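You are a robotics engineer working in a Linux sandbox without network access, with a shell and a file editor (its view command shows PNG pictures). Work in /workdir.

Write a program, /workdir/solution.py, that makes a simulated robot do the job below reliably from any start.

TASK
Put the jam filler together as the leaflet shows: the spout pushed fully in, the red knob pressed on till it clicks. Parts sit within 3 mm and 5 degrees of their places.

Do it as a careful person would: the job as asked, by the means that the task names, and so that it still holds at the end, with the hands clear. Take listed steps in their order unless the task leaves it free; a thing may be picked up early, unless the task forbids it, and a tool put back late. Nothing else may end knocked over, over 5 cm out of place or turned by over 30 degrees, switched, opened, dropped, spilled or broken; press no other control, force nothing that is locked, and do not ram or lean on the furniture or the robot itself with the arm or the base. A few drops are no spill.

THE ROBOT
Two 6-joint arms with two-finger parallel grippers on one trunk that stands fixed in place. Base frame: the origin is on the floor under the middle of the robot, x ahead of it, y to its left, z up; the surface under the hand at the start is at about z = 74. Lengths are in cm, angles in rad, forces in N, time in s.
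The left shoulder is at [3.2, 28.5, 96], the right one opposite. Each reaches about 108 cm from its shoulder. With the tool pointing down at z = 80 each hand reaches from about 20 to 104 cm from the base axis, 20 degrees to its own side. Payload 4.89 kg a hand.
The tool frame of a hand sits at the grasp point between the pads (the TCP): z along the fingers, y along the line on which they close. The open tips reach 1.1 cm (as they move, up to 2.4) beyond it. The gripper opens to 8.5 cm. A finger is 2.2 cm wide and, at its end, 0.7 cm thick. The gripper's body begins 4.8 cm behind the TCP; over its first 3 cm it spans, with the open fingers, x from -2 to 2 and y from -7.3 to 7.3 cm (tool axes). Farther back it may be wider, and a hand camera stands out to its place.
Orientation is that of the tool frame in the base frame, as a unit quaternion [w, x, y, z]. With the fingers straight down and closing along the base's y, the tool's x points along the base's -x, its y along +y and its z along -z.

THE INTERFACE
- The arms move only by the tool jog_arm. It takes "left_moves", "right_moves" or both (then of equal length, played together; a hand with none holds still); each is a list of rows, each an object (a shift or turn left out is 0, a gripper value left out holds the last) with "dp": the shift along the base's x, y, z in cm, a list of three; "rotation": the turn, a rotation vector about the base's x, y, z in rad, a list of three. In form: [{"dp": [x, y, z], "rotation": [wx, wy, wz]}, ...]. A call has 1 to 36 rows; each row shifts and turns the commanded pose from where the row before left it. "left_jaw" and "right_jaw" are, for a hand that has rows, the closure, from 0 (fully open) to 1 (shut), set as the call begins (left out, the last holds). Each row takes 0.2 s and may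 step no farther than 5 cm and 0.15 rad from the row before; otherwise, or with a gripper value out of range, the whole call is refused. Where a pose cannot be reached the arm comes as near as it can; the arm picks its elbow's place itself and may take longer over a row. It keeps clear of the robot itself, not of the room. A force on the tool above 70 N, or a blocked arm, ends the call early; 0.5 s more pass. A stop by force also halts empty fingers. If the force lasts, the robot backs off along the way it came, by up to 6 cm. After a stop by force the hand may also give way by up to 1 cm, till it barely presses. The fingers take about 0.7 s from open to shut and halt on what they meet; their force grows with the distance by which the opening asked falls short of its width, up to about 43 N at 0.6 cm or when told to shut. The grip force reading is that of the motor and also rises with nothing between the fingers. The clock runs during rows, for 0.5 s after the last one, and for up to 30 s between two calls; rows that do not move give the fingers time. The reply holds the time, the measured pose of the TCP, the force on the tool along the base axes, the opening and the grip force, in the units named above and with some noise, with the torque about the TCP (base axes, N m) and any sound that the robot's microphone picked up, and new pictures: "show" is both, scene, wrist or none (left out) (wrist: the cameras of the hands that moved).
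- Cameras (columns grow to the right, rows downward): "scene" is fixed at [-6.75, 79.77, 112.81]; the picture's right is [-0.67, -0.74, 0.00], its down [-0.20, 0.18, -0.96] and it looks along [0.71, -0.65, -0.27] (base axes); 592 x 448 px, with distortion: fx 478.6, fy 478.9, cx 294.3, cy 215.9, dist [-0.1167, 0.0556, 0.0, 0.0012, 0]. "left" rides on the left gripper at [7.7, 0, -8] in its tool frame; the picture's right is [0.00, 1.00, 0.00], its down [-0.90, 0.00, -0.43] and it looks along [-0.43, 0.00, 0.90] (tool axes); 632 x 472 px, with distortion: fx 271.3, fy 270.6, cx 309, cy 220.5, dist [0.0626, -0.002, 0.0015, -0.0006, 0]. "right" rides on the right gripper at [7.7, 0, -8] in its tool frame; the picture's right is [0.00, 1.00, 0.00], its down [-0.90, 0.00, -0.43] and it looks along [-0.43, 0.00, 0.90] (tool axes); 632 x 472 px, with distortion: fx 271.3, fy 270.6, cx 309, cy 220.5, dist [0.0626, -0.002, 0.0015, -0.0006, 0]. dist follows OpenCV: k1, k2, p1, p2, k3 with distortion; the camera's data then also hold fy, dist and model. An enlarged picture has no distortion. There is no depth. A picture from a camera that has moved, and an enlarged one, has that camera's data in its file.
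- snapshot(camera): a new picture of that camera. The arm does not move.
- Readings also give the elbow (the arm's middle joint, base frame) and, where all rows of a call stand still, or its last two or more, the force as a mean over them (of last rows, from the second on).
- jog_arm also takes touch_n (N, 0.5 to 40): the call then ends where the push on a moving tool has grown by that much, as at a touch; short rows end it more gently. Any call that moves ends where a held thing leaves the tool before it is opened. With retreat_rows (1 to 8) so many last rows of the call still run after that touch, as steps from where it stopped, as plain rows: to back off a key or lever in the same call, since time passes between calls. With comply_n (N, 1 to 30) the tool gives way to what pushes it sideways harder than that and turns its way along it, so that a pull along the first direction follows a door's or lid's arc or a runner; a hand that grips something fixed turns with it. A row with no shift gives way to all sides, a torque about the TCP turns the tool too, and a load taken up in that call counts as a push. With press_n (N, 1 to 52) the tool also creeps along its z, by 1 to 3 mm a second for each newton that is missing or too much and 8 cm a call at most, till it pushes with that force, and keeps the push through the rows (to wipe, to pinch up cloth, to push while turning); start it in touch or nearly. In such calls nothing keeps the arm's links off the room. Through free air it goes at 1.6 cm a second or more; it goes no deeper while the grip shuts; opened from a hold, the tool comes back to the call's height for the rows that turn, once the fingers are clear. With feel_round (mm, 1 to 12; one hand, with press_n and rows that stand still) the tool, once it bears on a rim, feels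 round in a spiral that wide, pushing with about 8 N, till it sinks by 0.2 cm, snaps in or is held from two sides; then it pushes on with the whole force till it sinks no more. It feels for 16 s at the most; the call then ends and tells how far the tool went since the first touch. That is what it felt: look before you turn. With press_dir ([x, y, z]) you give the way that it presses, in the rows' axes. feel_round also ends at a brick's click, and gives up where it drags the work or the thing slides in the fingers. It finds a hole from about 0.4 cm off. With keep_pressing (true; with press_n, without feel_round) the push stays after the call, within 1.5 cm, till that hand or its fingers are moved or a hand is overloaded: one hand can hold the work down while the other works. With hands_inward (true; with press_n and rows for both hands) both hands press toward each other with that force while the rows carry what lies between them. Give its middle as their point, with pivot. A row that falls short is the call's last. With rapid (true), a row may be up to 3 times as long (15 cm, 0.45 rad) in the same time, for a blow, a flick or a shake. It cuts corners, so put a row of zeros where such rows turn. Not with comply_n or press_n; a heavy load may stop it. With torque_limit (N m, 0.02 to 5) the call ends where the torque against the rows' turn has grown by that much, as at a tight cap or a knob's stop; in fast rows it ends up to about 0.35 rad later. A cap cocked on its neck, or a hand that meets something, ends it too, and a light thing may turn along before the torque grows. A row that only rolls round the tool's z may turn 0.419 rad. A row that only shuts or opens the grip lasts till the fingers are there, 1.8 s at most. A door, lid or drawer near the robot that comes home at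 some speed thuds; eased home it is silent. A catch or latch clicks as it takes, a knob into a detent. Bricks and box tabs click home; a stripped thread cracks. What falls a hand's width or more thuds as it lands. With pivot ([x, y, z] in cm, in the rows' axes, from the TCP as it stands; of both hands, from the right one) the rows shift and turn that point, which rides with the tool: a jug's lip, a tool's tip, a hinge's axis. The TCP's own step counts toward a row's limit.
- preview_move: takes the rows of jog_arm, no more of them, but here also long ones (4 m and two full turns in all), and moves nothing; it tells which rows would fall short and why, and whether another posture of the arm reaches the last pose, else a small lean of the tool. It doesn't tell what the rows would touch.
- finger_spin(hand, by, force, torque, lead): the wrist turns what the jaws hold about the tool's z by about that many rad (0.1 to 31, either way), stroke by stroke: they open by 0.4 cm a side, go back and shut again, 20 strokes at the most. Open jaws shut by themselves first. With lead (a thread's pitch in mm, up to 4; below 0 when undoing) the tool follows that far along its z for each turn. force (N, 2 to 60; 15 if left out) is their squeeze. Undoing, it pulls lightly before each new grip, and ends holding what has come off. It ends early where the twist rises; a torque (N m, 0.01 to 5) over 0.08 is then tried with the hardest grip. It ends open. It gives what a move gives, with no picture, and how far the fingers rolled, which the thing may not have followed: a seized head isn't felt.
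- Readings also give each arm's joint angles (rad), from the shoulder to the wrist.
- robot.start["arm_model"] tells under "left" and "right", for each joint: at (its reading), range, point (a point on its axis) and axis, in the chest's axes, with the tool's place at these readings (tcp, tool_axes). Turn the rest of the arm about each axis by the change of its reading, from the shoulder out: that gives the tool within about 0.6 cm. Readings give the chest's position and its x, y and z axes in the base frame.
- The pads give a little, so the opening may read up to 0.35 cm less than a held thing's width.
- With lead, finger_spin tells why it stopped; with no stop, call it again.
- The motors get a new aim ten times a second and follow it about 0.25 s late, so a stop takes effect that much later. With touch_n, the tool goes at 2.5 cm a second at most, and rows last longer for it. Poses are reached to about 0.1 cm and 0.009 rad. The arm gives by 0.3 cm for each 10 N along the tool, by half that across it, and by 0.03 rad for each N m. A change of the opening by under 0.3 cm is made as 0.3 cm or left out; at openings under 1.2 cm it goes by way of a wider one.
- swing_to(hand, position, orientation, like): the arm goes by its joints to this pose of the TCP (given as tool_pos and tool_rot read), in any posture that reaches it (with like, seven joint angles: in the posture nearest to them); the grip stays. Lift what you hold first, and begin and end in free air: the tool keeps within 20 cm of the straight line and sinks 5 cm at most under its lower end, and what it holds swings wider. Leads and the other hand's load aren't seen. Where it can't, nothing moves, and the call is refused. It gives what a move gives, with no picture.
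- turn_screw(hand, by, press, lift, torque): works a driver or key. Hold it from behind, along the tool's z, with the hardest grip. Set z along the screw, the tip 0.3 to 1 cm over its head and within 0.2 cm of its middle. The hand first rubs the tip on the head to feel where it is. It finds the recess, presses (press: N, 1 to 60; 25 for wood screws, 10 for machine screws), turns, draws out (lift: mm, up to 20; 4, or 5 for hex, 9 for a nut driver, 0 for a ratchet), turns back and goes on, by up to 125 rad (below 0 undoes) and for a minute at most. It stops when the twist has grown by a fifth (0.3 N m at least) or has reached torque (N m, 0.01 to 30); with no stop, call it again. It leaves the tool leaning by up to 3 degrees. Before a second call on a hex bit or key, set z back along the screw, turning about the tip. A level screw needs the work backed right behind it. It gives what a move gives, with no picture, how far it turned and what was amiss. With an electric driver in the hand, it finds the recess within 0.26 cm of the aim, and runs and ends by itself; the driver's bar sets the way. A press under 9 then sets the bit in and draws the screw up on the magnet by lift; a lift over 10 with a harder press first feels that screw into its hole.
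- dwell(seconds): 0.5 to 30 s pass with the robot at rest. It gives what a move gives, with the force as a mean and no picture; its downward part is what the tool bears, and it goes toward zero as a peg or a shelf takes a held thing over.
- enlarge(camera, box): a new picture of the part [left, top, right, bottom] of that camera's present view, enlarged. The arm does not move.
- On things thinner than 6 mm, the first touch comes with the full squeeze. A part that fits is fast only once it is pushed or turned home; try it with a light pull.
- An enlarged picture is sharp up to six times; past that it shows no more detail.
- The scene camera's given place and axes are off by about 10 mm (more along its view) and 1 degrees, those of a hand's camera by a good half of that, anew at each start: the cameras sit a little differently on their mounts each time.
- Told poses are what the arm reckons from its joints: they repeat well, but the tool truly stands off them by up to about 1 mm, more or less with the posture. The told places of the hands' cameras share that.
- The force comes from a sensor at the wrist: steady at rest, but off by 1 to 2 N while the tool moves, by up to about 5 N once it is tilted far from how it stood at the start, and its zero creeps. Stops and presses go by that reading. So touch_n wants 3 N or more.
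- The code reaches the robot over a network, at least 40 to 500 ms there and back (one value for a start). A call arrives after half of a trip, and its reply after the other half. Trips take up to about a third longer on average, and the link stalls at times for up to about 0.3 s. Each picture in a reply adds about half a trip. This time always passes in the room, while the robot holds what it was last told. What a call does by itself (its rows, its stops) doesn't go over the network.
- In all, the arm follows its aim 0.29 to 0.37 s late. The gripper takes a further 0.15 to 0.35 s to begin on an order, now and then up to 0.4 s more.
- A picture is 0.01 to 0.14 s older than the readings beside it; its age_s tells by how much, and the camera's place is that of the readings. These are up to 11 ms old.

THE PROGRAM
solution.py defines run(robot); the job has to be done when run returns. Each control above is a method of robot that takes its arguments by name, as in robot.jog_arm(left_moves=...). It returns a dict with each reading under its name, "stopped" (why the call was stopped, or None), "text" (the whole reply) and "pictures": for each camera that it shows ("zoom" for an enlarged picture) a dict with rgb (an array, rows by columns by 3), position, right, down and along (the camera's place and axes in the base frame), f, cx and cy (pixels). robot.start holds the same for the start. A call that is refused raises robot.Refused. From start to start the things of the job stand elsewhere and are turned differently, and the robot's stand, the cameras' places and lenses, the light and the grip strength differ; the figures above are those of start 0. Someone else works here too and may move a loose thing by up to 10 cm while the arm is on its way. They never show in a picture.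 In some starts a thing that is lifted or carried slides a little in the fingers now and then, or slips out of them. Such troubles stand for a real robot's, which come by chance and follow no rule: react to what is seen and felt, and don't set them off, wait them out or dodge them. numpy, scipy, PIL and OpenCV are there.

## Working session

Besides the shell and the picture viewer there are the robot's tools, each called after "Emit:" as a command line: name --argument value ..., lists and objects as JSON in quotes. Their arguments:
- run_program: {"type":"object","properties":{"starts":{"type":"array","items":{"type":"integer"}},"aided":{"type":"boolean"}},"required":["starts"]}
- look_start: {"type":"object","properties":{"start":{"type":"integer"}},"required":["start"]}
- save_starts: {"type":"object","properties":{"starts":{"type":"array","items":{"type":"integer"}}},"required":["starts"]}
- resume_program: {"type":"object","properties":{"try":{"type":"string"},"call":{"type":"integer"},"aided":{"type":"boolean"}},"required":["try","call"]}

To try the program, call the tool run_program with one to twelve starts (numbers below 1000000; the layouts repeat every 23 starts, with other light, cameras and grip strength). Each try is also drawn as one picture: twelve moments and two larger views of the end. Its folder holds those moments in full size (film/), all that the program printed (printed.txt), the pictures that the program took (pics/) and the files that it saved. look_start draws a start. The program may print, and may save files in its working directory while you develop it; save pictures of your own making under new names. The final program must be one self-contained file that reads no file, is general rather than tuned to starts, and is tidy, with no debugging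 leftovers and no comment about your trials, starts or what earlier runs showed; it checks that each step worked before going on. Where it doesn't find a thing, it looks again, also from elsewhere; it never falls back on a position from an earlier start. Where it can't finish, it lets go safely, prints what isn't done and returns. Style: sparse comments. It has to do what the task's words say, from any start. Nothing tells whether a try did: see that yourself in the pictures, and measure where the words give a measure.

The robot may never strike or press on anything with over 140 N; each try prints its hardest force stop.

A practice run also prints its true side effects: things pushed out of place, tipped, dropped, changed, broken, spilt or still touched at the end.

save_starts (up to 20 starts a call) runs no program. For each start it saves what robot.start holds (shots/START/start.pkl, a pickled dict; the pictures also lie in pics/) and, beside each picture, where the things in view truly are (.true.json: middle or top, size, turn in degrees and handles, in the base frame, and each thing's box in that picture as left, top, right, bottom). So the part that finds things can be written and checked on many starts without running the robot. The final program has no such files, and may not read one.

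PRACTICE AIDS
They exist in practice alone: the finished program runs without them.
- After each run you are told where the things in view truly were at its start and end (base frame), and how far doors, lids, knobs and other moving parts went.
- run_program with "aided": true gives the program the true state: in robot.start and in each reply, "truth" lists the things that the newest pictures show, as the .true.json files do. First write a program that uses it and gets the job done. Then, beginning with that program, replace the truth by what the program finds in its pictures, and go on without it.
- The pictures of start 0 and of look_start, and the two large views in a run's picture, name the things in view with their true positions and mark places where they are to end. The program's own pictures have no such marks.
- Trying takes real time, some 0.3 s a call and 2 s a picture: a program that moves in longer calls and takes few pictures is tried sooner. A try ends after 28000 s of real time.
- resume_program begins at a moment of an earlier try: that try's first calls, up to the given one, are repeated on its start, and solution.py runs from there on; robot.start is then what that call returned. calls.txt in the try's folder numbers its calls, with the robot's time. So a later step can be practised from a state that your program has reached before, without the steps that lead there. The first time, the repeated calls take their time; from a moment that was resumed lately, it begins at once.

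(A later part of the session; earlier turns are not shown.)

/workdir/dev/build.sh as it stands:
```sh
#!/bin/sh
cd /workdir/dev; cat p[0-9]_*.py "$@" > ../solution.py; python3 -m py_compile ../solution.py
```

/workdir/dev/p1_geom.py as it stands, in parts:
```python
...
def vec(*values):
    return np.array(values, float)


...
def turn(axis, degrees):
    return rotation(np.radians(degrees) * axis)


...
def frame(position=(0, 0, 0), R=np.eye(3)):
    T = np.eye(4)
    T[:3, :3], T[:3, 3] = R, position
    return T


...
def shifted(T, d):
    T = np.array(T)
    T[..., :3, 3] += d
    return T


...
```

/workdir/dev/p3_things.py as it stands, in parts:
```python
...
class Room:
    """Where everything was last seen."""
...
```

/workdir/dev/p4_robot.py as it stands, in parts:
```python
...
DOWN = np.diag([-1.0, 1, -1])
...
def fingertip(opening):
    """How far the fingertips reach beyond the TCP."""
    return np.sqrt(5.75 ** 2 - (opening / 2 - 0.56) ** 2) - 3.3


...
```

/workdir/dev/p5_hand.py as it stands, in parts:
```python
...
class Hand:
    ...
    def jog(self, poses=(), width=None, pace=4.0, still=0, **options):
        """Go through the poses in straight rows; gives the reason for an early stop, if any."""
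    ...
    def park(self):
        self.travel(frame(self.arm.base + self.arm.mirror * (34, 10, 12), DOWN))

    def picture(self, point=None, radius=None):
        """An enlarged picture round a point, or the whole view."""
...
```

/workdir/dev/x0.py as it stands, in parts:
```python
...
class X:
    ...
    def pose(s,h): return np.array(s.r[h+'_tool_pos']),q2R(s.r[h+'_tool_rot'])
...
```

```bash
cd /workdir; python3 dev/tab.py; cat dev/tab.py; cat dev/mont.py; ls runs; ls runs/006_start2 runs/006_start2/pics | head -80; cat runs/006_start2/printed.txt
```

```text
 0 pump[74.5 -6. ] | spri  -8.1  18.2 76.8| hopp   9.1 -21.0 79.2| cove  -8.4 -20.6 76.6| knob -14.4  19.6 76.7| spou -12.0   1.1 77.2 y169| ball -10.5  13.0 77.0| leaf  -2.8  51.4 87.3 y-83
 1 pump[84.5 -6. ] | spri  -4.8  16.2 76.8| hopp   6.2 -19.8 79.2| cove -10.0 -24.8 76.6| knob   3.0  20.5 76.7| spou -12.0   1.1 77.2 y169| ball -10.5  13.0 77.0| leaf   0.9  50.7 87.3 y-82
 2 pump[84.5 -6. ] | spri  -8.1  17.1 76.8| hopp  14.3 -21.5 77.7 T62| cove -11.9 -26.2 76.3 T12| knob   1.3  24.8 76.7| spou -12.0   1.1 77.2 y175| ball -10.5  13.0 77.0| leaf  -5.8  51.1 87.3 y-85
 3 pump[ 74.5 -16. ] | spri  12.6  19.2 75.0 T90| hopp   8.5 -18.2 79.2| cove  -8.2 -23.1 76.6| knob -17.3  18.9 75.5| spou -12.0   1.1 77.2 y173| ball -10.5  13.0 77.0| leaf   1.0  51.0 87.3 y-83
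 4 pump[84.5 -6. ] | spri  -3.9  12.2 76.8| hopp   6.8 -16.6 79.2| cove  -9.8 -18.5 76.6| knob   8.1  20.0 76.7| spou -12.0   1.1 77.2 y169| ball -10.5  13.0 77.0| leaf  -4.0  52.1 87.3 y-89
 5 pump[ 79.5 -11. ] | spri -12.0  17.4 76.8| hopp   5.8 -21.8 79.2| cove -12.4 -18.4 76.6| knob  -6.2  16.5 76.7| spou -12.0   1.1 77.2 y169| ball -10.5  13.0 77.0| leaf  -1.5  52.6 87.3 y-92
 6 pump[84.5 -6. ] | spri -16.6  25.0 75.6| hopp   6.3 -25.0 79.2| cove -11.6 -16.6 76.6| knob  -5.1  19.9 76.7| spou -12.0   1.1 77.2 y170| ball -10.5  13.0 77.0| leaf   0.3  51.3 87.3 y-98
 7 pump[84.5 -6. ] | spri   6.8  20.3 76.8| hopp   9.1 -20.6 79.2| cove -14.2 -14.9 76.6| knob -15.9  27.7 75.5| spou -12.0   1.1 77.2 y172| ball -10.5  13.0 77.0| leaf  -1.7  50.4 87.3 y-90
 8 pump[79.5 -6. ] | spri   0.9  22.9 76.8| hopp   3.8 -32.6 77.8 T61| cove -12.4 -16.4 76.6| knob  -3.1  11.3 76.7| spou -12.0   1.1 77.2 y177| ball -10.5  13.0 77.0| leaf   3.7  51.7 87.3 y-90
 9 pump[74.5 -6. ] | spri -11.8  17.1 76.8| hopp   8.2 -20.3 79.2| cove -11.8 -16.7 76.6| knob   6.7  22.6 76.7| spou -12.0   1.1 77.2 y169| ball -10.5  13.0 77.0| leaf  -1.6  52.4 87.3 y-91
10 pump[74.5 -6. ] | spri -11.1  -8.8 76.8| hopp   2.7 -14.4 79.2| cove -11.2 -26.9 76.4 T14| knob  11.2  13.0 75.5| spou -12.0   1.1 77.2 y174| ball -10.5  13.0 77.0| leaf  -6.4  51.4 87.3 y-91
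11 pump[ 74.5 -16. ] | spri   0.2  14.7 76.8| hopp   6.3 -23.3 79.2| cove  -9.8 -26.9 76.4 T14| knob   5.2  18.0 76.7| spou -11.9   1.1 77.2 y180| ball -10.5  13.0 77.0| leaf  -2.8  50.5 87.3 y-88
12 pump[ 79.5 -16. ] | spri   5.3  25.8 76.8| hopp  15.9 -17.8 77.7 T61| cove -13.1 -24.4 76.4 T10| knob   0.4  30.5 75.7 T137| spou -12.0   1.1 77.2 y177| ball -10.5  13.0 77.0| leaf  -0.7  52.8 87.3 y-86
13 pump[ 79.5 -16. ] | spri  -0.3  15.5 76.8| hopp   7.8 -17.1 79.2| cove -12.5 -26.6 76.2 T11| knob   7.0  25.8 76.7| spou -12.0   1.1 77.2 y175| ball -10.5  13.0 77.0| leaf  -4.0  52.6 87.3 y-90
14 pump[ 79.5 -11. ] | spri  11.0  19.1 75.6| hopp   9.4 -17.7 79.2| cove -10.4 -20.3 76.6| knob   3.3  21.9 76.7| spou -12.0   1.1 77.2 y171| ball -10.5  13.0 77.0| leaf   0.1  50.4 87.3 y-96
15 pump[ 79.5 -16. ] | spri   3.7  29.4 75.2 T83| hopp   4.1 -33.6 77.7 T60| cove -14.2 -21.4 76.6| knob -17.5  -7.0 75.5| spou -12.0   1.1 77.2 y172| ball -10.5  13.0 77.0| leaf   2.5  51.5 87.3 y-90
16 pump[ 74.5 -11. ] | spri  -4.1  20.8 76.8| hopp   5.9 -16.8 79.2| cove -12.6 -28.0 76.2 T10| knob  14.6  14.1 75.7 T138| spou -12.0   1.1 77.2 y174| ball -10.5  13.0 77.0| leaf   1.9  50.4 87.3 y-91
17 pump[74.5 -6. ] | spri  -4.7  10.3 76.8| hopp  15.1 -19.6 77.7 T61| cove -11.3 -22.7 76.6| knob  -6.3  30.0 75.7 T137| spou -12.0   1.1 77.2 y177| ball -10.5  13.0 77.0| leaf   0.4  52.6 87.3 y-92
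18 pump[79.5 -6. ] | spri   6.0  23.5 76.8| hopp   8.9 -20.5 79.2| cove -11.3 -25.0 76.6| knob  -2.6  25.1 76.7| spou -12.0   1.1 77.2 y169| ball -10.5  13.0 77.0| leaf   0.6  50.9 87.3 y-93
19 pump[79.5 -6. ] | spri -14.3  -6.6 76.8| hopp   6.5 -23.3 79.2| cove -11.5 -22.8 76.6| knob  -5.9  20.0 76.7| spou -12.0   1.1 77.2 y169| ball -10.5  13.0 77.0| leaf  -5.4  51.6 87.3 y-84
20 pump[84.5 -6. ] | spri -14.2  18.4 76.8| hopp  13.7 -17.1 78.4 T38| cove  -8.8 -25.8 76.6| knob   2.6  23.8 76.7| spou -12.0   1.1 77.2 y172| ball -10.5  13.0 77.0| leaf   1.2  50.5 87.3 y-91
21 pump[74.5 -6. ] | spri   6.0  24.9 76.8| hopp   9.1 -22.8 79.2| cove -12.3 -21.9 76.6| knob  -5.7  21.0 76.7| spou -12.0   1.1 77.2 y169| ball -10.5  13.0 77.0| leaf  -2.9  51.5 87.3 y-89
22 pump[84.5 -6. ] | spri  -5.3  18.8 76.8| hopp  13.9 -18.0 78.4 T38| cove -12.6 -22.3 76.6| knob  -1.8  23.4 76.7| spou -12.0   1.1 77.2 y171| ball -10.5  13.0 77.0| leaf   1.5  50.5 87.3 y-94
23 pump[74.5 -6. ] | spri  -8.1  18.2 76.8| hopp   9.1 -21.0 79.2| cove  -8.4 -20.6 76.6| knob -14.4  19.6 76.7| spou -12.0   1.1 77.2 y169| ball -10.5  13.0 77.0| leaf  -2.8  51.4 87.3 y-83
24 pump[84.5 -6. ] | spri  -4.8  16.2 76.8| hopp   6.2 -19.8 79.2| cove -10.0 -24.8 76.6| knob   3.0  20.5 76.7| spou -12.0   1.1 77.2 y169| ball -10.5  13.0 77.0| -
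25 pump[84.5 -6. ] | spri  -8.1  17.1 76.8| hopp  14.3 -21.5 77.7 T62| cove -11.9 -26.3 76.3 T12| knob   1.3  24.8 76.7| spou -12.0   1.1 77.2 y175| ball -10.5  13.0 77.0| leaf  -5.8  51.1 87.3 y-85
26 pump[ 74.5 -16. ] | spri  12.6  19.2 75.0 T90| hopp   8.5 -18.2 79.2| cove  -8.2 -23.1 76.6| knob -17.3  18.9 75.5| spou -12.0   1.1 77.2 y173| ball -10.5  13.0 77.0| leaf   1.0  51.0 87.3 y-83
27 pump[84.5 -6. ] | spri  -3.9  12.2 76.8| hopp   6.8 -16.6 79.2| cove  -9.8 -18.5 76.6| knob   8.1  20.0 76.7| spou -12.0   1.1 77.2 y169| ball -10.5  13.0 77.0| leaf  -4.0  52.2 87.3 y-89
28 pump[ 79.5 -11. ] | spri -12.0  17.4 76.8| hopp   5.8 -21.8 79.2| cove -12.4 -18.4 76.6| knob  -6.2  16.5 76.7| spou -12.0   1.1 77.2 y169| ball -10.5  13.0 77.0| leaf  -1.5  52.6 87.3 y-92
29 pump[84.5 -6. ] | spri -16.6  25.0 75.6| hopp   6.3 -25.0 79.2| cove -11.6 -16.6 76.6| knob  -5.1  19.9 76.7| spou -12.0   1.1 77.2 y170| ball -10.5  13.0 77.0| leaf   0.3  51.3 87.3 y-98
30 pump[84.5 -6. ] | spri   6.8  20.3 76.8| hopp   9.1 -20.6 79.2| cove -14.2 -14.9 76.6| knob -15.9  27.7 75.5| spou -12.0   1.1 77.2 y172| ball -10.5  13.0 77.0| leaf  -1.7  50.4 87.3 y-90
31 pump[79.5 -6. ] | spri   0.9  22.9 76.8| hopp   3.8 -32.6 77.8 T61| cove -12.4 -16.4 76.6| knob  -3.1  11.3 76.7| spou -12.0   1.1 77.2 y177| ball -10.5  13.0 77.0| leaf   3.7  51.7 87.3 y-90
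32 pump[74.5 -6. ] | spri -11.8  17.1 76.8| hopp   8.2 -20.3 79.2| cove -11.8 -16.7 76.6| knob   6.7  22.6 76.7| spou -12.0   1.1 77.2 y169| ball -10.5  13.0 77.0| leaf  -1.6  52.4 87.3 y-91
33 pump[74.5 -6. ] | spri -11.1  -8.8 76.8| hopp   2.7 -14.4 79.2| cove -11.2 -26.9 76.4 T14| knob  11.2  13.0 75.5| spou -12.0   1.1 77.2 y174| ball -10.5  13.0 77.0| leaf  -6.4  51.4 87.3 y-91
34 pump[ 74.5 -16. ] | spri   0.2  14.7 76.8| hopp   6.3 -23.3 79.2| cove  -9.8 -26.8 76.4 T14| knob   5.2  18.0 76.7| spou -11.9   1.1 77.2 y180| ball -10.5  13.0 77.0| leaf  -2.8  50.6 87.3 y-88
35 pump[ 79.5 -16. ] | spri   5.3  25.8 76.8| hopp  15.9 -17.8 77.7 T61| cove -13.1 -24.4 76.4 T10| knob   0.4  30.5 75.7 T137| spou -12.0   1.1 77.2 y177| ball -10.5  13.0 77.0| leaf  -0.7  52.8 87.3 y-86
36 pump[ 79.5 -16. ] | spri  -0.3  15.5 76.8| hopp   7.8 -17.1 79.2| cove -12.5 -26.6 76.2 T11| knob   7.0  25.8 76.7| spou -12.0   1.1 77.2 y175| ball -10.5  13.0 77.0| leaf  -4.0  52.6 87.3 y-90
37 pump[ 79.5 -11. ] | spri  11.0  19.1 75.6| hopp   9.4 -17.7 79.2| cove -10.4 -20.3 76.6| knob   3.3  21.9 76.7| spou -12.0   1.1 77.2 y171| ball -10.5  13.0 77.0| leaf   0.1  50.4 87.3 y-96
38 pump[ 79.5 -16. ] | spri   3.7  29.4 75.2 T83| hopp   4.1 -33.6 77.7 T60| cove -14.2 -21.4 76.6| knob -17.5  -7.0 75.5| spou -12.0   1.1 77.2 y172| ball -10.5  13.0 77.0| leaf   2.5  51.5 87.3 y-90
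39 pump[ 74.5 -11. ] | spri  -4.1  20.8 76.8| hopp   5.9 -16.7 79.2| cove -12.6 -28.0 76.2 T10| knob  14.6  14.2 75.7 T138| spou -12.0   1.1 77.2 y174| ball -10.5  13.0 77.0| leaf   1.9  50.4 87.3 y-91
import json,pickle,sys
import numpy as np
def things(i):
    th={}
    for c in ['scene','left','right']:
        for t in json.load(open(f'/workdir/shots/{i}/pics/000_{c}.true.json'))['things']: th[t['name']]=t
    return th
if __name__=='__main__':
  for i in range(40):
    th=things(i)
    b=np.array(th['plunger']['centre'])-[4.5,12,0] if 'plunger' in th else None
    s=f'{i:2d} pump{b[:2]} '
    for n in ['return spring','jam hopper','hopper cover','palm knob','filling spout','valve ball','leaflet']:
        if n in th:
            t=th[n]; c=np.array(t['centre']); 
            s+=f"| {n.split()[-1][:4]} {c[0]-b[0]:5.1f} {c[1]-b[1]:5.1f} {c[2]:4.1f}"+(f" T{t['tilt']}" if t['tilt'] and n!='filling spout' else '')+(f" y{t['yaw']:.0f}" if n in('filling spout','leaflet') else '')
        else: s+='| -'
    print(s)
import sys,glob
from PIL import Image,ImageDraw
def mont(files,out,cols=3,w=632,label=True):
    ims=[f if not isinstance(f,str) else Image.open(f).convert('RGB') for f in files]
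    ims=[m.resize((w,int(m.size[1]*w/m.size[0]))) for m in ims]
    h=max(m.size[1] for m in ims)
    M=Image.new('RGB',(cols*w,h*((len(ims)+cols-1)//cols)))
    for i,m in enumerate(ims):
        if label: ImageDraw.Draw(m).text((3,3),files[i].split('/')[-1] if isinstance(files[i],str) else str(i),fill=(0,255,0))
        M.paste(m,((i%cols)*w,(i//cols)*h))
    M.save(out)
if __name__=='__main__':
    mont(sys.argv[4:],sys.argv[1],int(sys.argv[2]),int(sys.argv[3]))
003_start0
004_start0
005_start0
006_start0
006_start15
006_start2
runs/006_start2:
calls.txt
film
film.png
log.pkl
pics
printed.txt
solution.py

runs/006_start2/pics:
000_left.json
000_left.png
000_right.json
000_right.png
000_scene.json
000_scene.png
001_zoom.json
001_zoom.png
002_zoom.json
002_zoom.png
006_zoom.json
006_zoom.png
008_zoom.json
008_zoom.png
011_zoom.json
011_zoom.png
012_zoom.json
012_zoom.png
014_zoom.json
014_zoom.png
017_zoom.json
017_zoom.png
019_zoom.json
019_zoom.png
022_zoom.json
022_zoom.png
024_zoom.json
024_zoom.png
028_zoom.json
028_zoom.png
029_zoom.json
029_zoom.png
032_zoom.json
032_zoom.png
034_zoom.json
034_zoom.png
035_zoom.json
035_zoom.png
038_zoom.json
038_zoom.png
040_zoom.json
040_zoom.png
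043_zoom.json
043_zoom.png
045_zoom.json
045_zoom.png
048_zoom.json
048_zoom.png
board [86.  -6.  75.2]
right survey True [ -8.4 -29.6  32.1]
right survey True [-9.8 -1.9 31.2]
right pump True [-1.7 -2.3 33. ] [-0.037 -0.006  0.018  0.002 -0.002 -0.001] 11.2 19
right pump True [-12.9   2.4  19.3] [-0.004 -0.086  0.009 -0.002 -0.005 -0.003] 14.8 24
right pump True [-2.  14.9 22.2] [-0.029 -0.03   0.056  0.003  0.001  0.001] 17.3 28
right pump True [-7.8  0.9 16.3] [ 0.03  -0.042  0.025  0.003 -0.    -0.002] 19.6 31
right pump True [ 8.2 -7.7 23.6] [-0.016 -0.032  0.004 -0.005  0.001 -0.002] 22.9 36
right pump True [-11.2   2.1  19. ] [ 0.04  -0.015  0.046  0.002  0.004  0.002] 25.7 40
left survey True [-7.7 28.2 32.4]
left survey True [-11.5   7.   31.7]
left pump True [-2.8  4.9 32.6] [-0.012 -0.027 -0.025  0.002  0.002  0.002] 38.2 61
left pump True [ 2.3 -3.2 24.1] [-0.03  -0.009 -0.048 -0.003 -0.001 -0.001] 43.0 67
left pump True [-15.2   5.4  21.2] [-0.019  0.006  0.049  0.     0.001 -0.003] 46.0 72
left pump True [-8.  -1.7 16.2] [ 0.039  0.046  0.056  0.001 -0.001  0.003] 48.4 76
left pump True [-12.   -3.2  22.8] [-0.     0.049  0.047  0.004  0.004  0.002] 51.5 80
left pump True [ 6.4  8.6 19.5] [-0.062  0.052  0.004 -0.001  0.002  0.004] 54.1 84
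```

View /workdir/start0/pics/000_left.png

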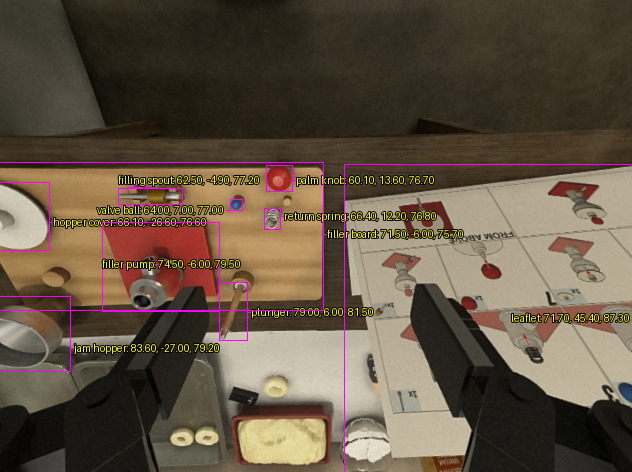

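```bash
cd /workdir; python3 dev/mont.py /tmp/a.png 4 470 runs/006_start2/pics/*_zoom.png; python3 dev/mont.py /tmp/b.png 4 470 runs/006_start15/pics/*_zoom.png; python3 -c "
from PIL import Image; print(Image.open('runs/006_start2/pics/006_zoom.png').size,Image.open('runs/006_start2/pics/001_zoom.png').size)"
```

```text
(632, 472) (632, 472)
```

View /tmp/a.png

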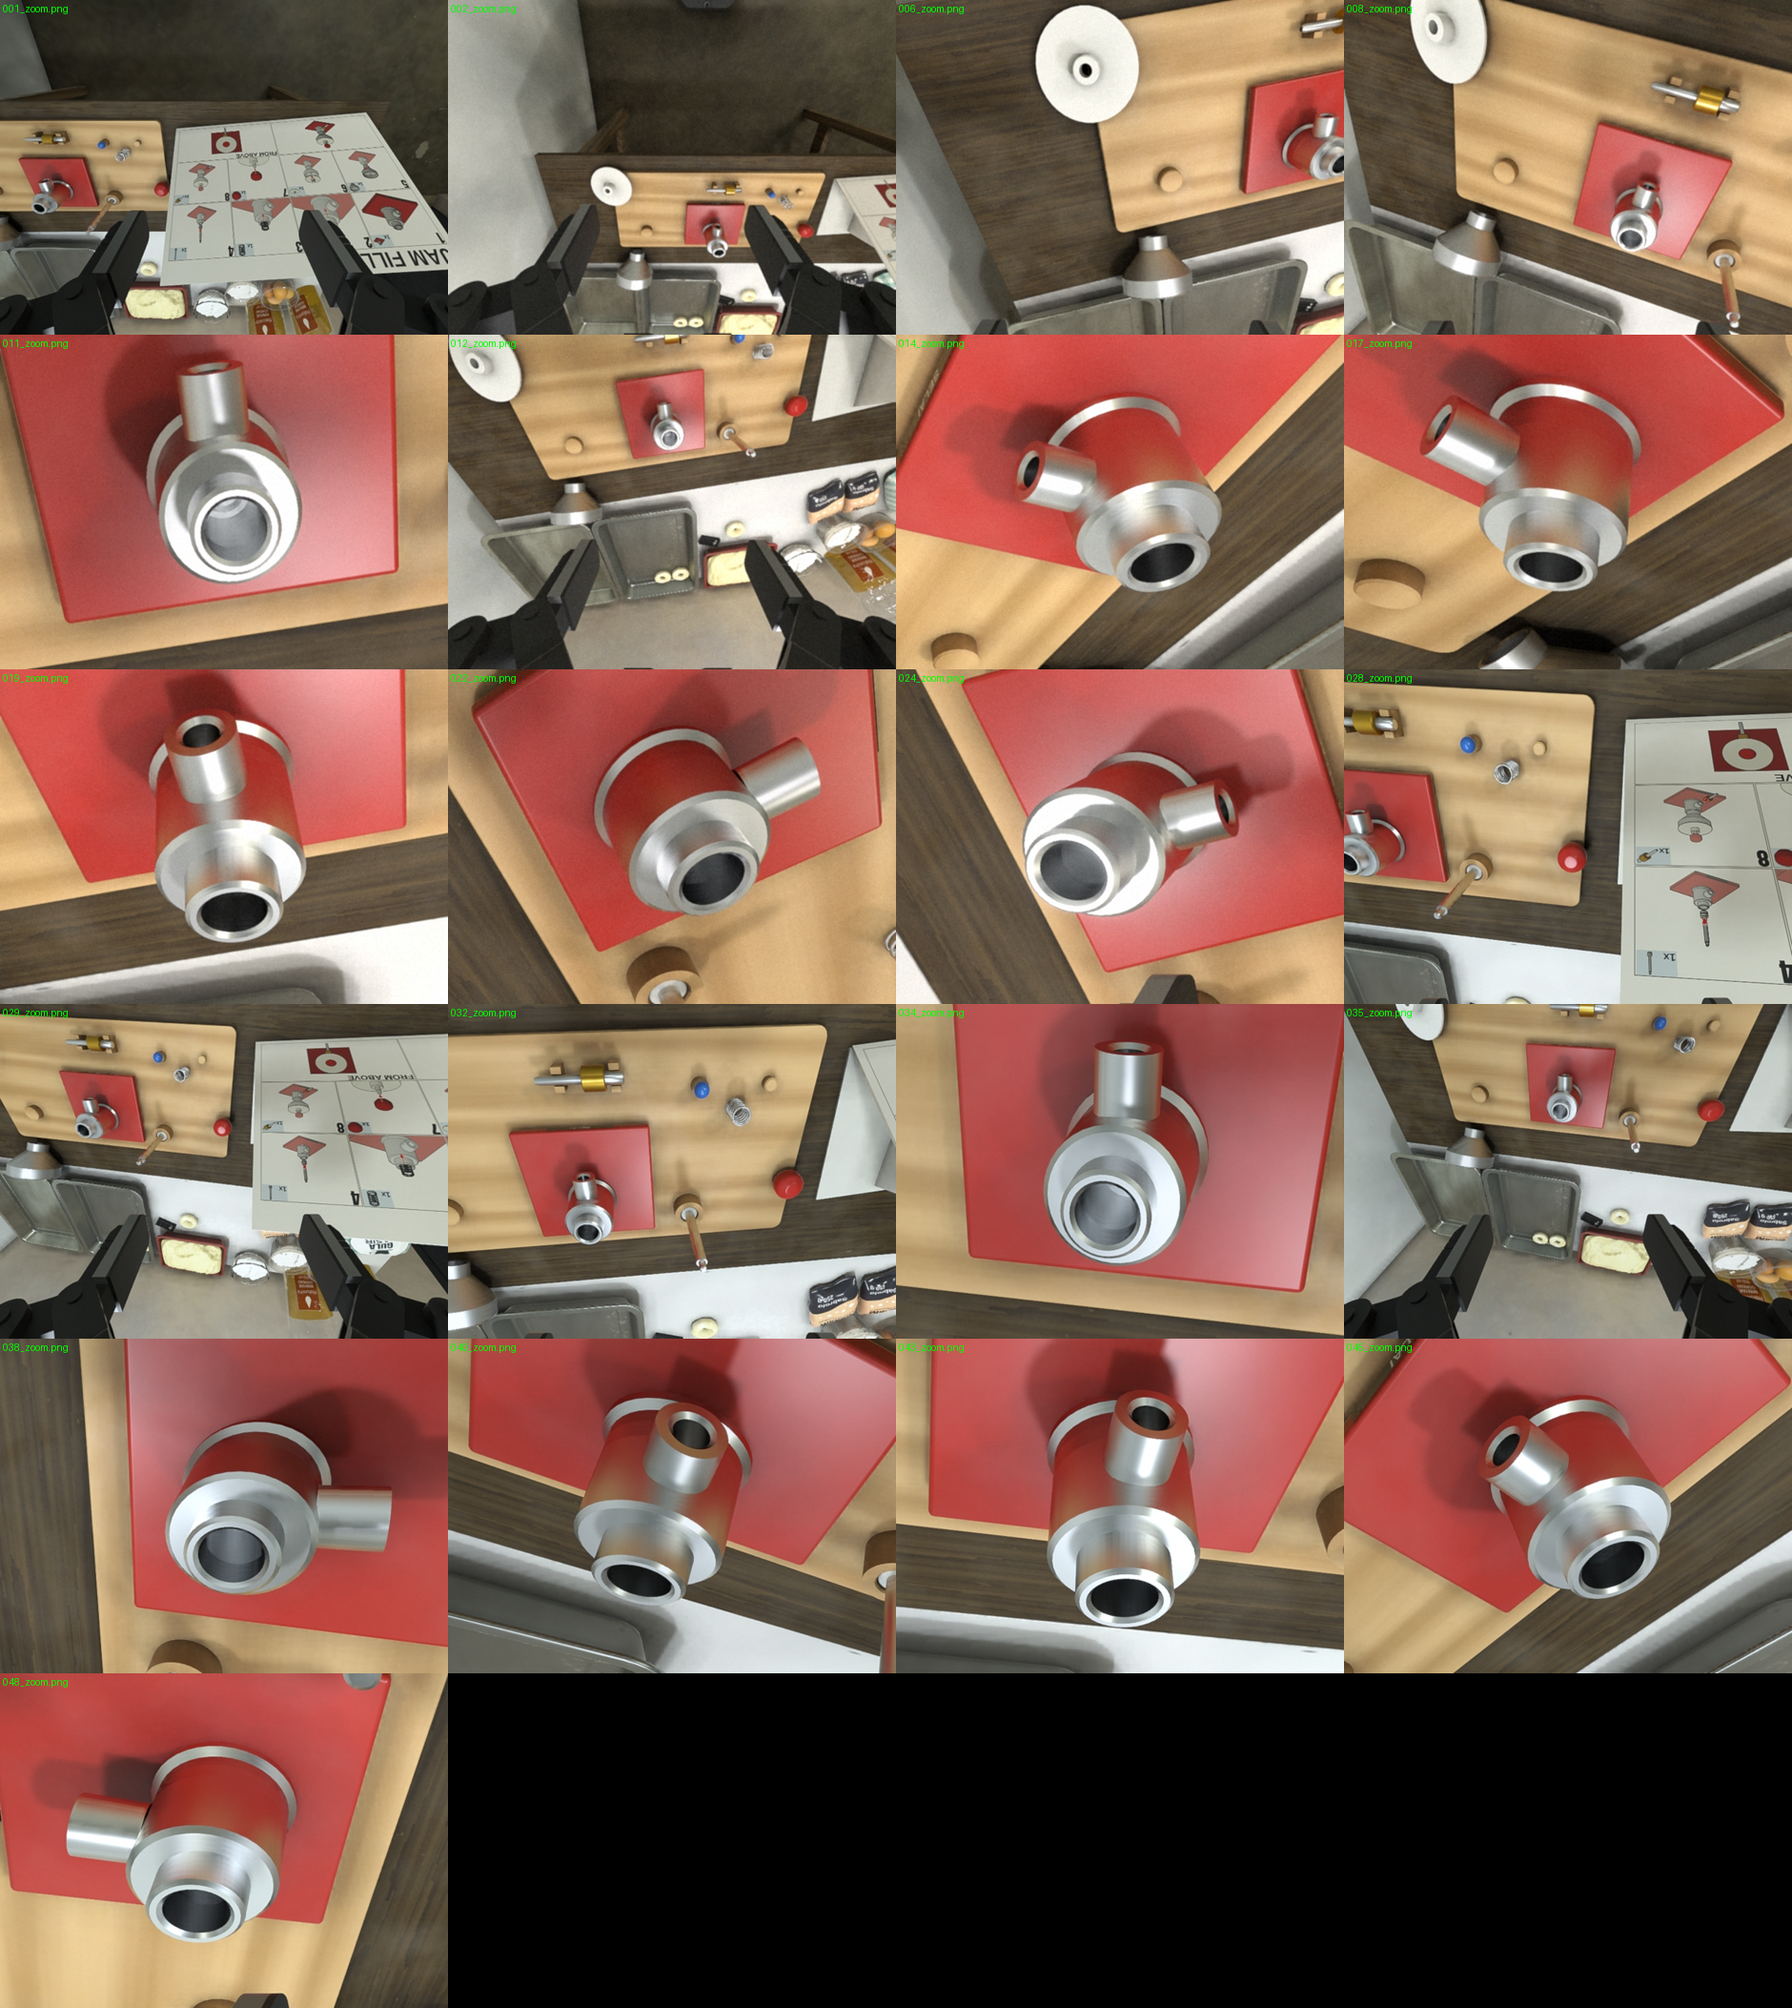

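```bash
cd /workdir; python3 - <<'E'
import pickle
log,truth,O=pickle.load(open('runs/006_start2/log.pkl','rb'))
for k,v in truth.items(): print(v)
E
cat > dev/x1.py <<'E'


import pickle, time
def say(h,tag):
    r=h.reply
    print(tag,'|',np.round(h.pose[:3,3]-O,2),'F',np.round(h.force,1),'M',r[h.side+'_wrist_torque'],'open',h.opening,r[h.side+'_gripper_force'],'|',r['stopped'],'|',[l for l in r['text'].split('\n') if not l.startswith(('left','right','chest','time','truth'))][:6])
def top(p,yaw=0): return frame(O+p,turn(Z,yaw)@DOWN)
def tr(robot,h,name):
    r=robot.snapshot(camera=h.side)
    for t in r['truth']:
        if t['name']==name: print('  truth',name,np.round(np.array(t['centre'])-O,2),t['tilt'],t['size'])
def run(robot):
    global O
    room=Room(); L,R=Hand(robot,'left',room),Hand(robot,'right',room); L.other,R.other=R,L
    truth={t['name']:t for t in robot.start['truth']}
    O=vec(76,-6,75.2)
    room.board=room.pump=frame(O); room.surveyed=True
    room.leaflet=frame((*truth['leaflet']['centre'][:2],74),turn(Z,truth['leaflet']['yaw']+90))
    P={k:np.array(t['centre'])-O for k,t in truth.items()}
    R.park()
    def pick(h,xy,ztip,w,wide,yaw=0,lift=22,ask=0):
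        z=ztip+fingertip(w)
        h.jog([top(vec(*xy,22),yaw)],width=wide)
        h.jog([top(vec(*xy,z+2),yaw)]); h.jog([top(vec(*xy,z),yaw)],pace=1,touch_n=4); say(h,'down')
        h.jog(width=ask,still=6); say(h,'grip'); print(h.reply['text'])
        h.jog([top(vec(*xy,z+3),yaw)],pace=1); h.jog([top(vec(*xy,lift),yaw)],still=3); say(h,'lift')
        h.picture(h.pose[:3,3]-2*Z,5)
    def down(h,xy,z0,z1,yaw=0,n=4,high=22):
        h.jog([top(vec(*xy,high),yaw),top(vec(*xy,z0),yaw)],still=2); say(h,'above'); h.picture(O+(0,0,z0-3),5)
        h.jog([top(vec(*xy,z1),yaw)],pace=.3,touch_n=n,still=2); say(h,'in'); print(h.reply['text']); h.picture(O+(0,0,z1-3),5)
    def free(h,w,name):
        h.jog(width=w,still=6); say(h,'free'); h.jog([shifted(h.aim,Z*8)]); tr(robot,h,name)
    pick(L,P['valve ball'][:2],1.35,1.6,3.5)
    down(L,(0,0),12.5,8.72+fingertip(1.6)); free(L,3,'valve ball')
    L.jog([top(vec(12,0,25))]); L.picture(O+(0,0,5),3); tr(robot,L,'valve ball')
    pick(L,P['return spring'][:2],2.0,2.1,4)
    down(L,(0,0),14,8.72+fingertip(2.1)); free(L,3.3,'return spring')
    L.jog([top(vec(12,0,25))]); L.picture(O+(0,0,5),3); tr(robot,L,'return spring')
    pick(L,P['plunger'][:2],9.5,1.2,4,lift=24)
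    down(L,(0,0),21.5,16,high=24); free(L,3.3,'plunger')
E
dev/build.sh x1.py
```

```text
{'name': 'valve ball', 'centre': [74.0, 7.0, 77.0], 'size': [1.6, 1.6, 1.6], 'yaw': -90.0, 'tilt': 0, 'foot_top_z': [76.2, 77.8]}
{'name': 'return spring', 'centre': [76.4, 11.1, 76.8], 'size': [2.1, 2.1, 3.2], 'yaw': -73.0, 'tilt': 0, 'foot_top_z': [75.2, 78.4]}
{'name': 'plunger', 'centre': [89.0, 6.0, 81.5], 'size': [2.1, 2.1, 12.6], 'yaw': -90.0, 'tilt': 0, 'foot_top_z': [75.2, 87.8]}
{'name': 'jam hopper', 'centre': [98.8, -27.5, 77.7], 'size': [10.4, 10.4, 8.0], 'yaw': -115.0, 'tilt': 62, 'foot_top_z': [69.5, 86.0]}
{'name': 'hopper cover', 'centre': [72.6, -32.2, 76.3], 'size': [10.6, 10.6, 2.8], 'yaw': -140.0, 'tilt': 12, 'foot_top_z': [73.4, 79.3]}
{'name': 'filling spout', 'centre': [72.5, -4.9, 77.2], 'size': [2.3, 2.3, 8.4], 'yaw': 175.0, 'tilt': 90, 'foot_top_z': [76.0, 78.4]}
{'name': 'palm knob', 'centre': [85.8, 18.8, 76.7], 'size': [3.6, 3.6, 3.1], 'yaw': -8.0, 'tilt': 0, 'foot_top_z': [75.2, 78.3]}
{'name': 'leaflet', 'centre': [78.7, 45.1, 87.3], 'size': [42.0, 19.3, 26.5], 'yaw': -85.0, 'tilt': 0, 'foot_top_z': [74.0, 100.5]}
{'name': 'filler pump', 'centre': [84.5, -6.0, 79.5], 'size': [15.0, 14.0, 8.6], 'yaw': -90.0, 'tilt': 0, 'foot_top_z': [75.2, 83.8]}
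{'name': 'filler board', 'centre': [81.5, -6.0, 75.7], 'size': [52.0, 25.0, 3.4], 'yaw': -90.0, 'tilt': 0, 'foot_top_z': [74.0, 77.4]}
{'name': 'small piece of dough', 'centre': [118.1, 10.0, 74.9], 'corners': [[120.7, 10.0, 75.0], [118.5, 12.7, 74.7], [115.5, 10.0, 75.0], [118.2, 7.4, 75.0]], 'top_z': 76.0}
{'name': 'small ridged block', 'centre': [121.4, 2.6, 74.6], 'size': [6.0, 2.8, 1.3], 'yaw': -115.0, 'tilt': 0, 'foot_top_z': [74.0, 75.3]}
{'name': 'steel tray', 'centre': [122.6, -14.4, 76.1], 'size': [25.7, 35.8, 4.2], 'yaw': -91.0, 'tilt': 0, 'foot_top_z': [74.0, 78.2]}
{'name': 'salt bag', 'centre': [113.7, 34.5, 75.6], 'size': [10.6, 12.4, 3.3], 'yaw': -62.0, 'tilt': 0, 'foot_top_z': [74.0, 77.3]}
{'name': 'batch of dough', 'centre': [132.7, 11.3, 76.7], 'corners': [[139.2, 2.0, 77.4], [139.1, 20.1, 77.4], [125.6, 20.1, 77.4], [125.9, 2.2, 77.3]], 'top_z': 79.6}
```

Emit:
run_program --starts '[0]' --aided true

```text
start 0: the program ran to its end; ended at 70 s after 49 calls; force stops 0; side effects: none; picture: runs/007_start0/film.png
truly, at the start (base frame, cm): valve ball middle [64.0, 7.0, 77.0], turned -90.0 degrees; return spring middle [66.4, 12.2, 76.8], turned 50.0 degrees; plunger middle [79.0, 6.0, 81.5], turned -90.0 degrees; jam hopper middle [83.6, -27.0, 79.2], turned 119.0 degrees; hopper cover middle [66.1, -26.6, 76.6], turned 47.0 degrees; filling spout middle [62.5, -4.9, 77.2], turned 169.0 degrees; palm knob middle [60.1, 13.6, 76.7], turned 168.0 degrees; filler pump middle [74.5, -6.0, 79.5], turned -90.0 degrees; filler board middle [71.5, -6.0, 75.7], turned -90.0 degrees; leaflet middle [71.7, 45.4, 87.3], turned -83.0 degrees
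truly, at the end (base frame, cm): plunger middle [76.0, -6.0, 88.3], turned -90.0 degrees; jam hopper middle [83.6, -27.0, 79.2], turned 119.0 degrees; hopper cover middle [66.1, -26.6, 76.6], turned 47.0 degrees; filling spout middle [62.5, -4.9, 77.2], turned 171.0 degrees; palm knob middle [60.1, 13.6, 76.7], turned 168.0 degrees; filler pump middle [74.5, -6.0, 79.5], turned -90.0 degrees; filler board middle [71.5, -6.0, 75.7], turned -90.0 degrees; small piece of dough middle [108.1, 10.0, 74.9]
pos: [78.99, 5.94, 87.16]
left_tool_rot: [0.0, -0.003, 1.0, 0.0]
left_ft_force: [-0.5, 0.0, 0.1]
left_mean force: [-0.33, 0.08, 0.21]
left_wrist_torque: [-0.03, -0.08, 0.02]
left_opening: 1.2
left_gripper_force: 42.8
left_joint angles: [0.293, 0.883, 0.0, 0.988, 1.871, 1.571, 0.298]
left_elbow: [37.3, 31.8, 123.02]
right_tool_pos: [40.05, -31.99, 108.01]
right_tool_rot: [0.0, 0.0, 1.0, 0.0]
right_ft_force: [0.2, 0.2, -0.1]
right_mean force: [0.05, 0.04, 0.05]
right_wrist_torque: [-0.02, 0.04, -0.01]
right_opening: 8.52
right_gripper_force: 0.0
right_joint angles: [-0.101, -0.391, 0.0, 2.04, 1.649, 1.571, -0.101]
right_elbow: [-10.11, -39.7, 135.29]
left joints allow a turn about the tool's z of: [3.316, -2.618]
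chest position: [-0.0, 0.0, 95.99]
chest axes: [[1.0, 0.0, 0.0], [0.0, 1.0, 0.0], [0.0, 0.0, 1.0]]
lift | [ 2.97 11.95 23.98] F [-0.4  0.  -1.9] M [0.0, -0.05, -0.01] open 1.2 43.1 | None | []
above | [ 0.   -0.05 21.52] F [-0.1  0.3 -0.9] M [-0.04, -0.01, 0.01] open 1.2 42.9 | None | []
in | [ 0.03 -0.03 18.77] F [-0.3  0.4  0.6] M [-0.08, -0.06, 0.02] open 1.2 42.8 | stopped in row 12 (left hand): the force on the tool changed by as much as was asked; the commanded pose now lies on the row's line, as far along as the tool got | ["stopped in row 12 (left hand): the force on the tool changed by as much as was asked; the commanded pose now lies on the row's line, as far along as the tool got"]
time_s: 65.6
left_tool_pos: [76.03, -6.03, 93.97]
left_tool_rot: [0.0, -0.003, 1.0, 0.0]
left_ft_force: [-0.3, 0.4, 0.6]
left_wrist_torque: [-0.08, -0.06, 0.02]
left_opening: 1.2
left_gripper_force: 42.8
left_joint angles: [0.443, 0.956, 0.0, 0.675, 1.632, 1.571, 0.447]
left_elbow: [37.1, 26.5, 120.5]
right_tool_pos: [40.06, -32.0, 108.01]
right_tool_rot: [0.0, 0.0, 1.0, 0.0]
right_ft_force: [0.3, 0.1, -0.1]
right_wrist_torque: [-0.01, 0.04, -0.01]
right_opening: 8.52
right_gripper_force: 0.0
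right_joint angles: [-0.101, -0.391, 0.0, 2.04, 1.649, 1.571, -0.101]
right_elbow: [-10.11, -39.7, 135.29]
left joints allow a turn about the tool's z of: [3.491, -2.618]
chest position: [-0.0, 0.0, 95.99]
chest axes: [[1.0, 0.0, 0.0], [0.0, 1.0, 0.0], [0.0, 0.0, 1.0]]
stopped in row 12 (left hand): the force on the tool changed by as much as was asked; the commanded pose now lies on the row's line, as far along as the tool got
free | [ 0.03 -0.03 18.77] F [-0.5  0.7  0.1] M [-0.09, -0.06, 0.01] open 3.29 0.0 | None | []
  truth plunger [ 0.   0.  13.1] 0 [2.1, 2.1, 12.6]
```

```bash
cd /workdir; grep -E '\||truth' runs/007_start0/printed.txt | cut -c1-220; python3 dev/mont.py /tmp/a.png 4 470 runs/007_start0/pics/*_zoom.png runs/007_start0/pics/04*_left.png; tail -5 runs/007_start0/calls.txt
```

```text
down | [-11.99  13.02   3.78] F [-0.3  0.6  0.2] M [-0.08, -0.04, 0.01] open 3.55 0.1 | None | []
grip | [-11.98  12.99   3.8 ] F [-0.1  0.3  0. ] M [-0.05, -0.01, 0.01] open 1.6 42.3 | None | []
lift | [-12.04  13.    21.98] F [-0.2  0.  -0.6] M [0.01, -0.03, 0.0] open 1.6 42.3 | None | []
above | [-0.02 -0.05 12.53] F [-0.2  0.3  0.2] M [-0.04, -0.03, 0.01] open 1.6 42.9 | None | []
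in | [ 0.   -0.06 11.18] F [0.1 0.4 0.1] M [-0.05, 0.02, 0.02] open 1.6 42.5 | None | []
free | [ 0.   -0.06 11.18] F [0.1 0.4 0. ] M [-0.06, 0.01, 0.02] open 2.95 0.1 | None | []
  truth valve ball [0.  0.  3.6] 9 [1.6, 1.6, 1.6]
  truth valve ball [0.  0.  3.6] 9 [1.6, 1.6, 1.6]
down | [-9.6  18.25  4.56] F [0.2 0.  0.4] M [-0.01, 0.03, 0.02] open 3.96 0.1 | None | []
grip | [-9.6  18.25  4.57] F [-0.1  0.1  0.1] M [-0.01, -0.01, 0.03] open 1.99 42.5 | None | []
lift | [-9.58 18.2  22.14] F [ 0.   0.3 -0.4] M [-0.05, 0.0, -0.01] open 1.99 42.9 | None | []
above | [ 0.    0.05 14.06] F [-0.4  0.2  0.3] M [-0.03, -0.04, 0.02] open 1.99 42.7 | None | []
in | [ 0.   -0.02 13.03] F [-1.8 -2.1  0. ] M [-0.09, 0.03, 0.0] open 1.99 42.7 | stopped in row 6 (left hand): the force on the tool changed by as much as was asked; the commanded pose now lies on the row's line, as far
free | [ 0.03  0.03 12.99] F [-0.5  0.5 -0.3] M [-0.08, -0.05, 0.0] open 3.29 0.0 | None | []
  truth return spring [0.  0.  5.2] 0 [2.1, 2.1, 3.2]
  truth return spring [0.  0.  5.2] 0 [2.1, 2.1, 3.2]
down | [ 2.99 11.95 11.95] F [-0.4  0.2  0. ] M [-0.03, -0.05, 0.02] open 4.0 0.0 | None | []
grip | [ 2.99 11.94 11.96] F [-0.5  0.   0.1] M [-0.03, -0.08, 0.02] open 1.2 42.8 | None | []
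lift | [ 2.97 11.95 23.98] F [-0.4  0.  -1.9] M [0.0, -0.05, -0.01] open 1.2 43.1 | None | []
above | [ 0.   -0.05 21.52] F [-0.1  0.3 -0.9] M [-0.04, -0.01, 0.01] open 1.2 42.9 | None | []
in | [ 0.03 -0.03 18.77] F [-0.3  0.4  0.6] M [-0.08, -0.06, 0.02] open 1.2 42.8 | stopped in row 12 (left hand): the force on the tool changed by as much as was asked; the commanded pose now lies on the row's line, as f
free | [ 0.03 -0.03 18.77] F [-0.5  0.7  0.1] M [-0.09, -0.06, 0.01] open 3.29 0.0 | None | []
  truth plunger [ 0.   0.  13.1] 0 [2.1, 2.1, 12.6]
45 65.6 s jog_arm
46 65.7 s enlarge
47 68.2 s jog_arm
48 69.5 s jog_arm
49 69.6 s snapshot
```

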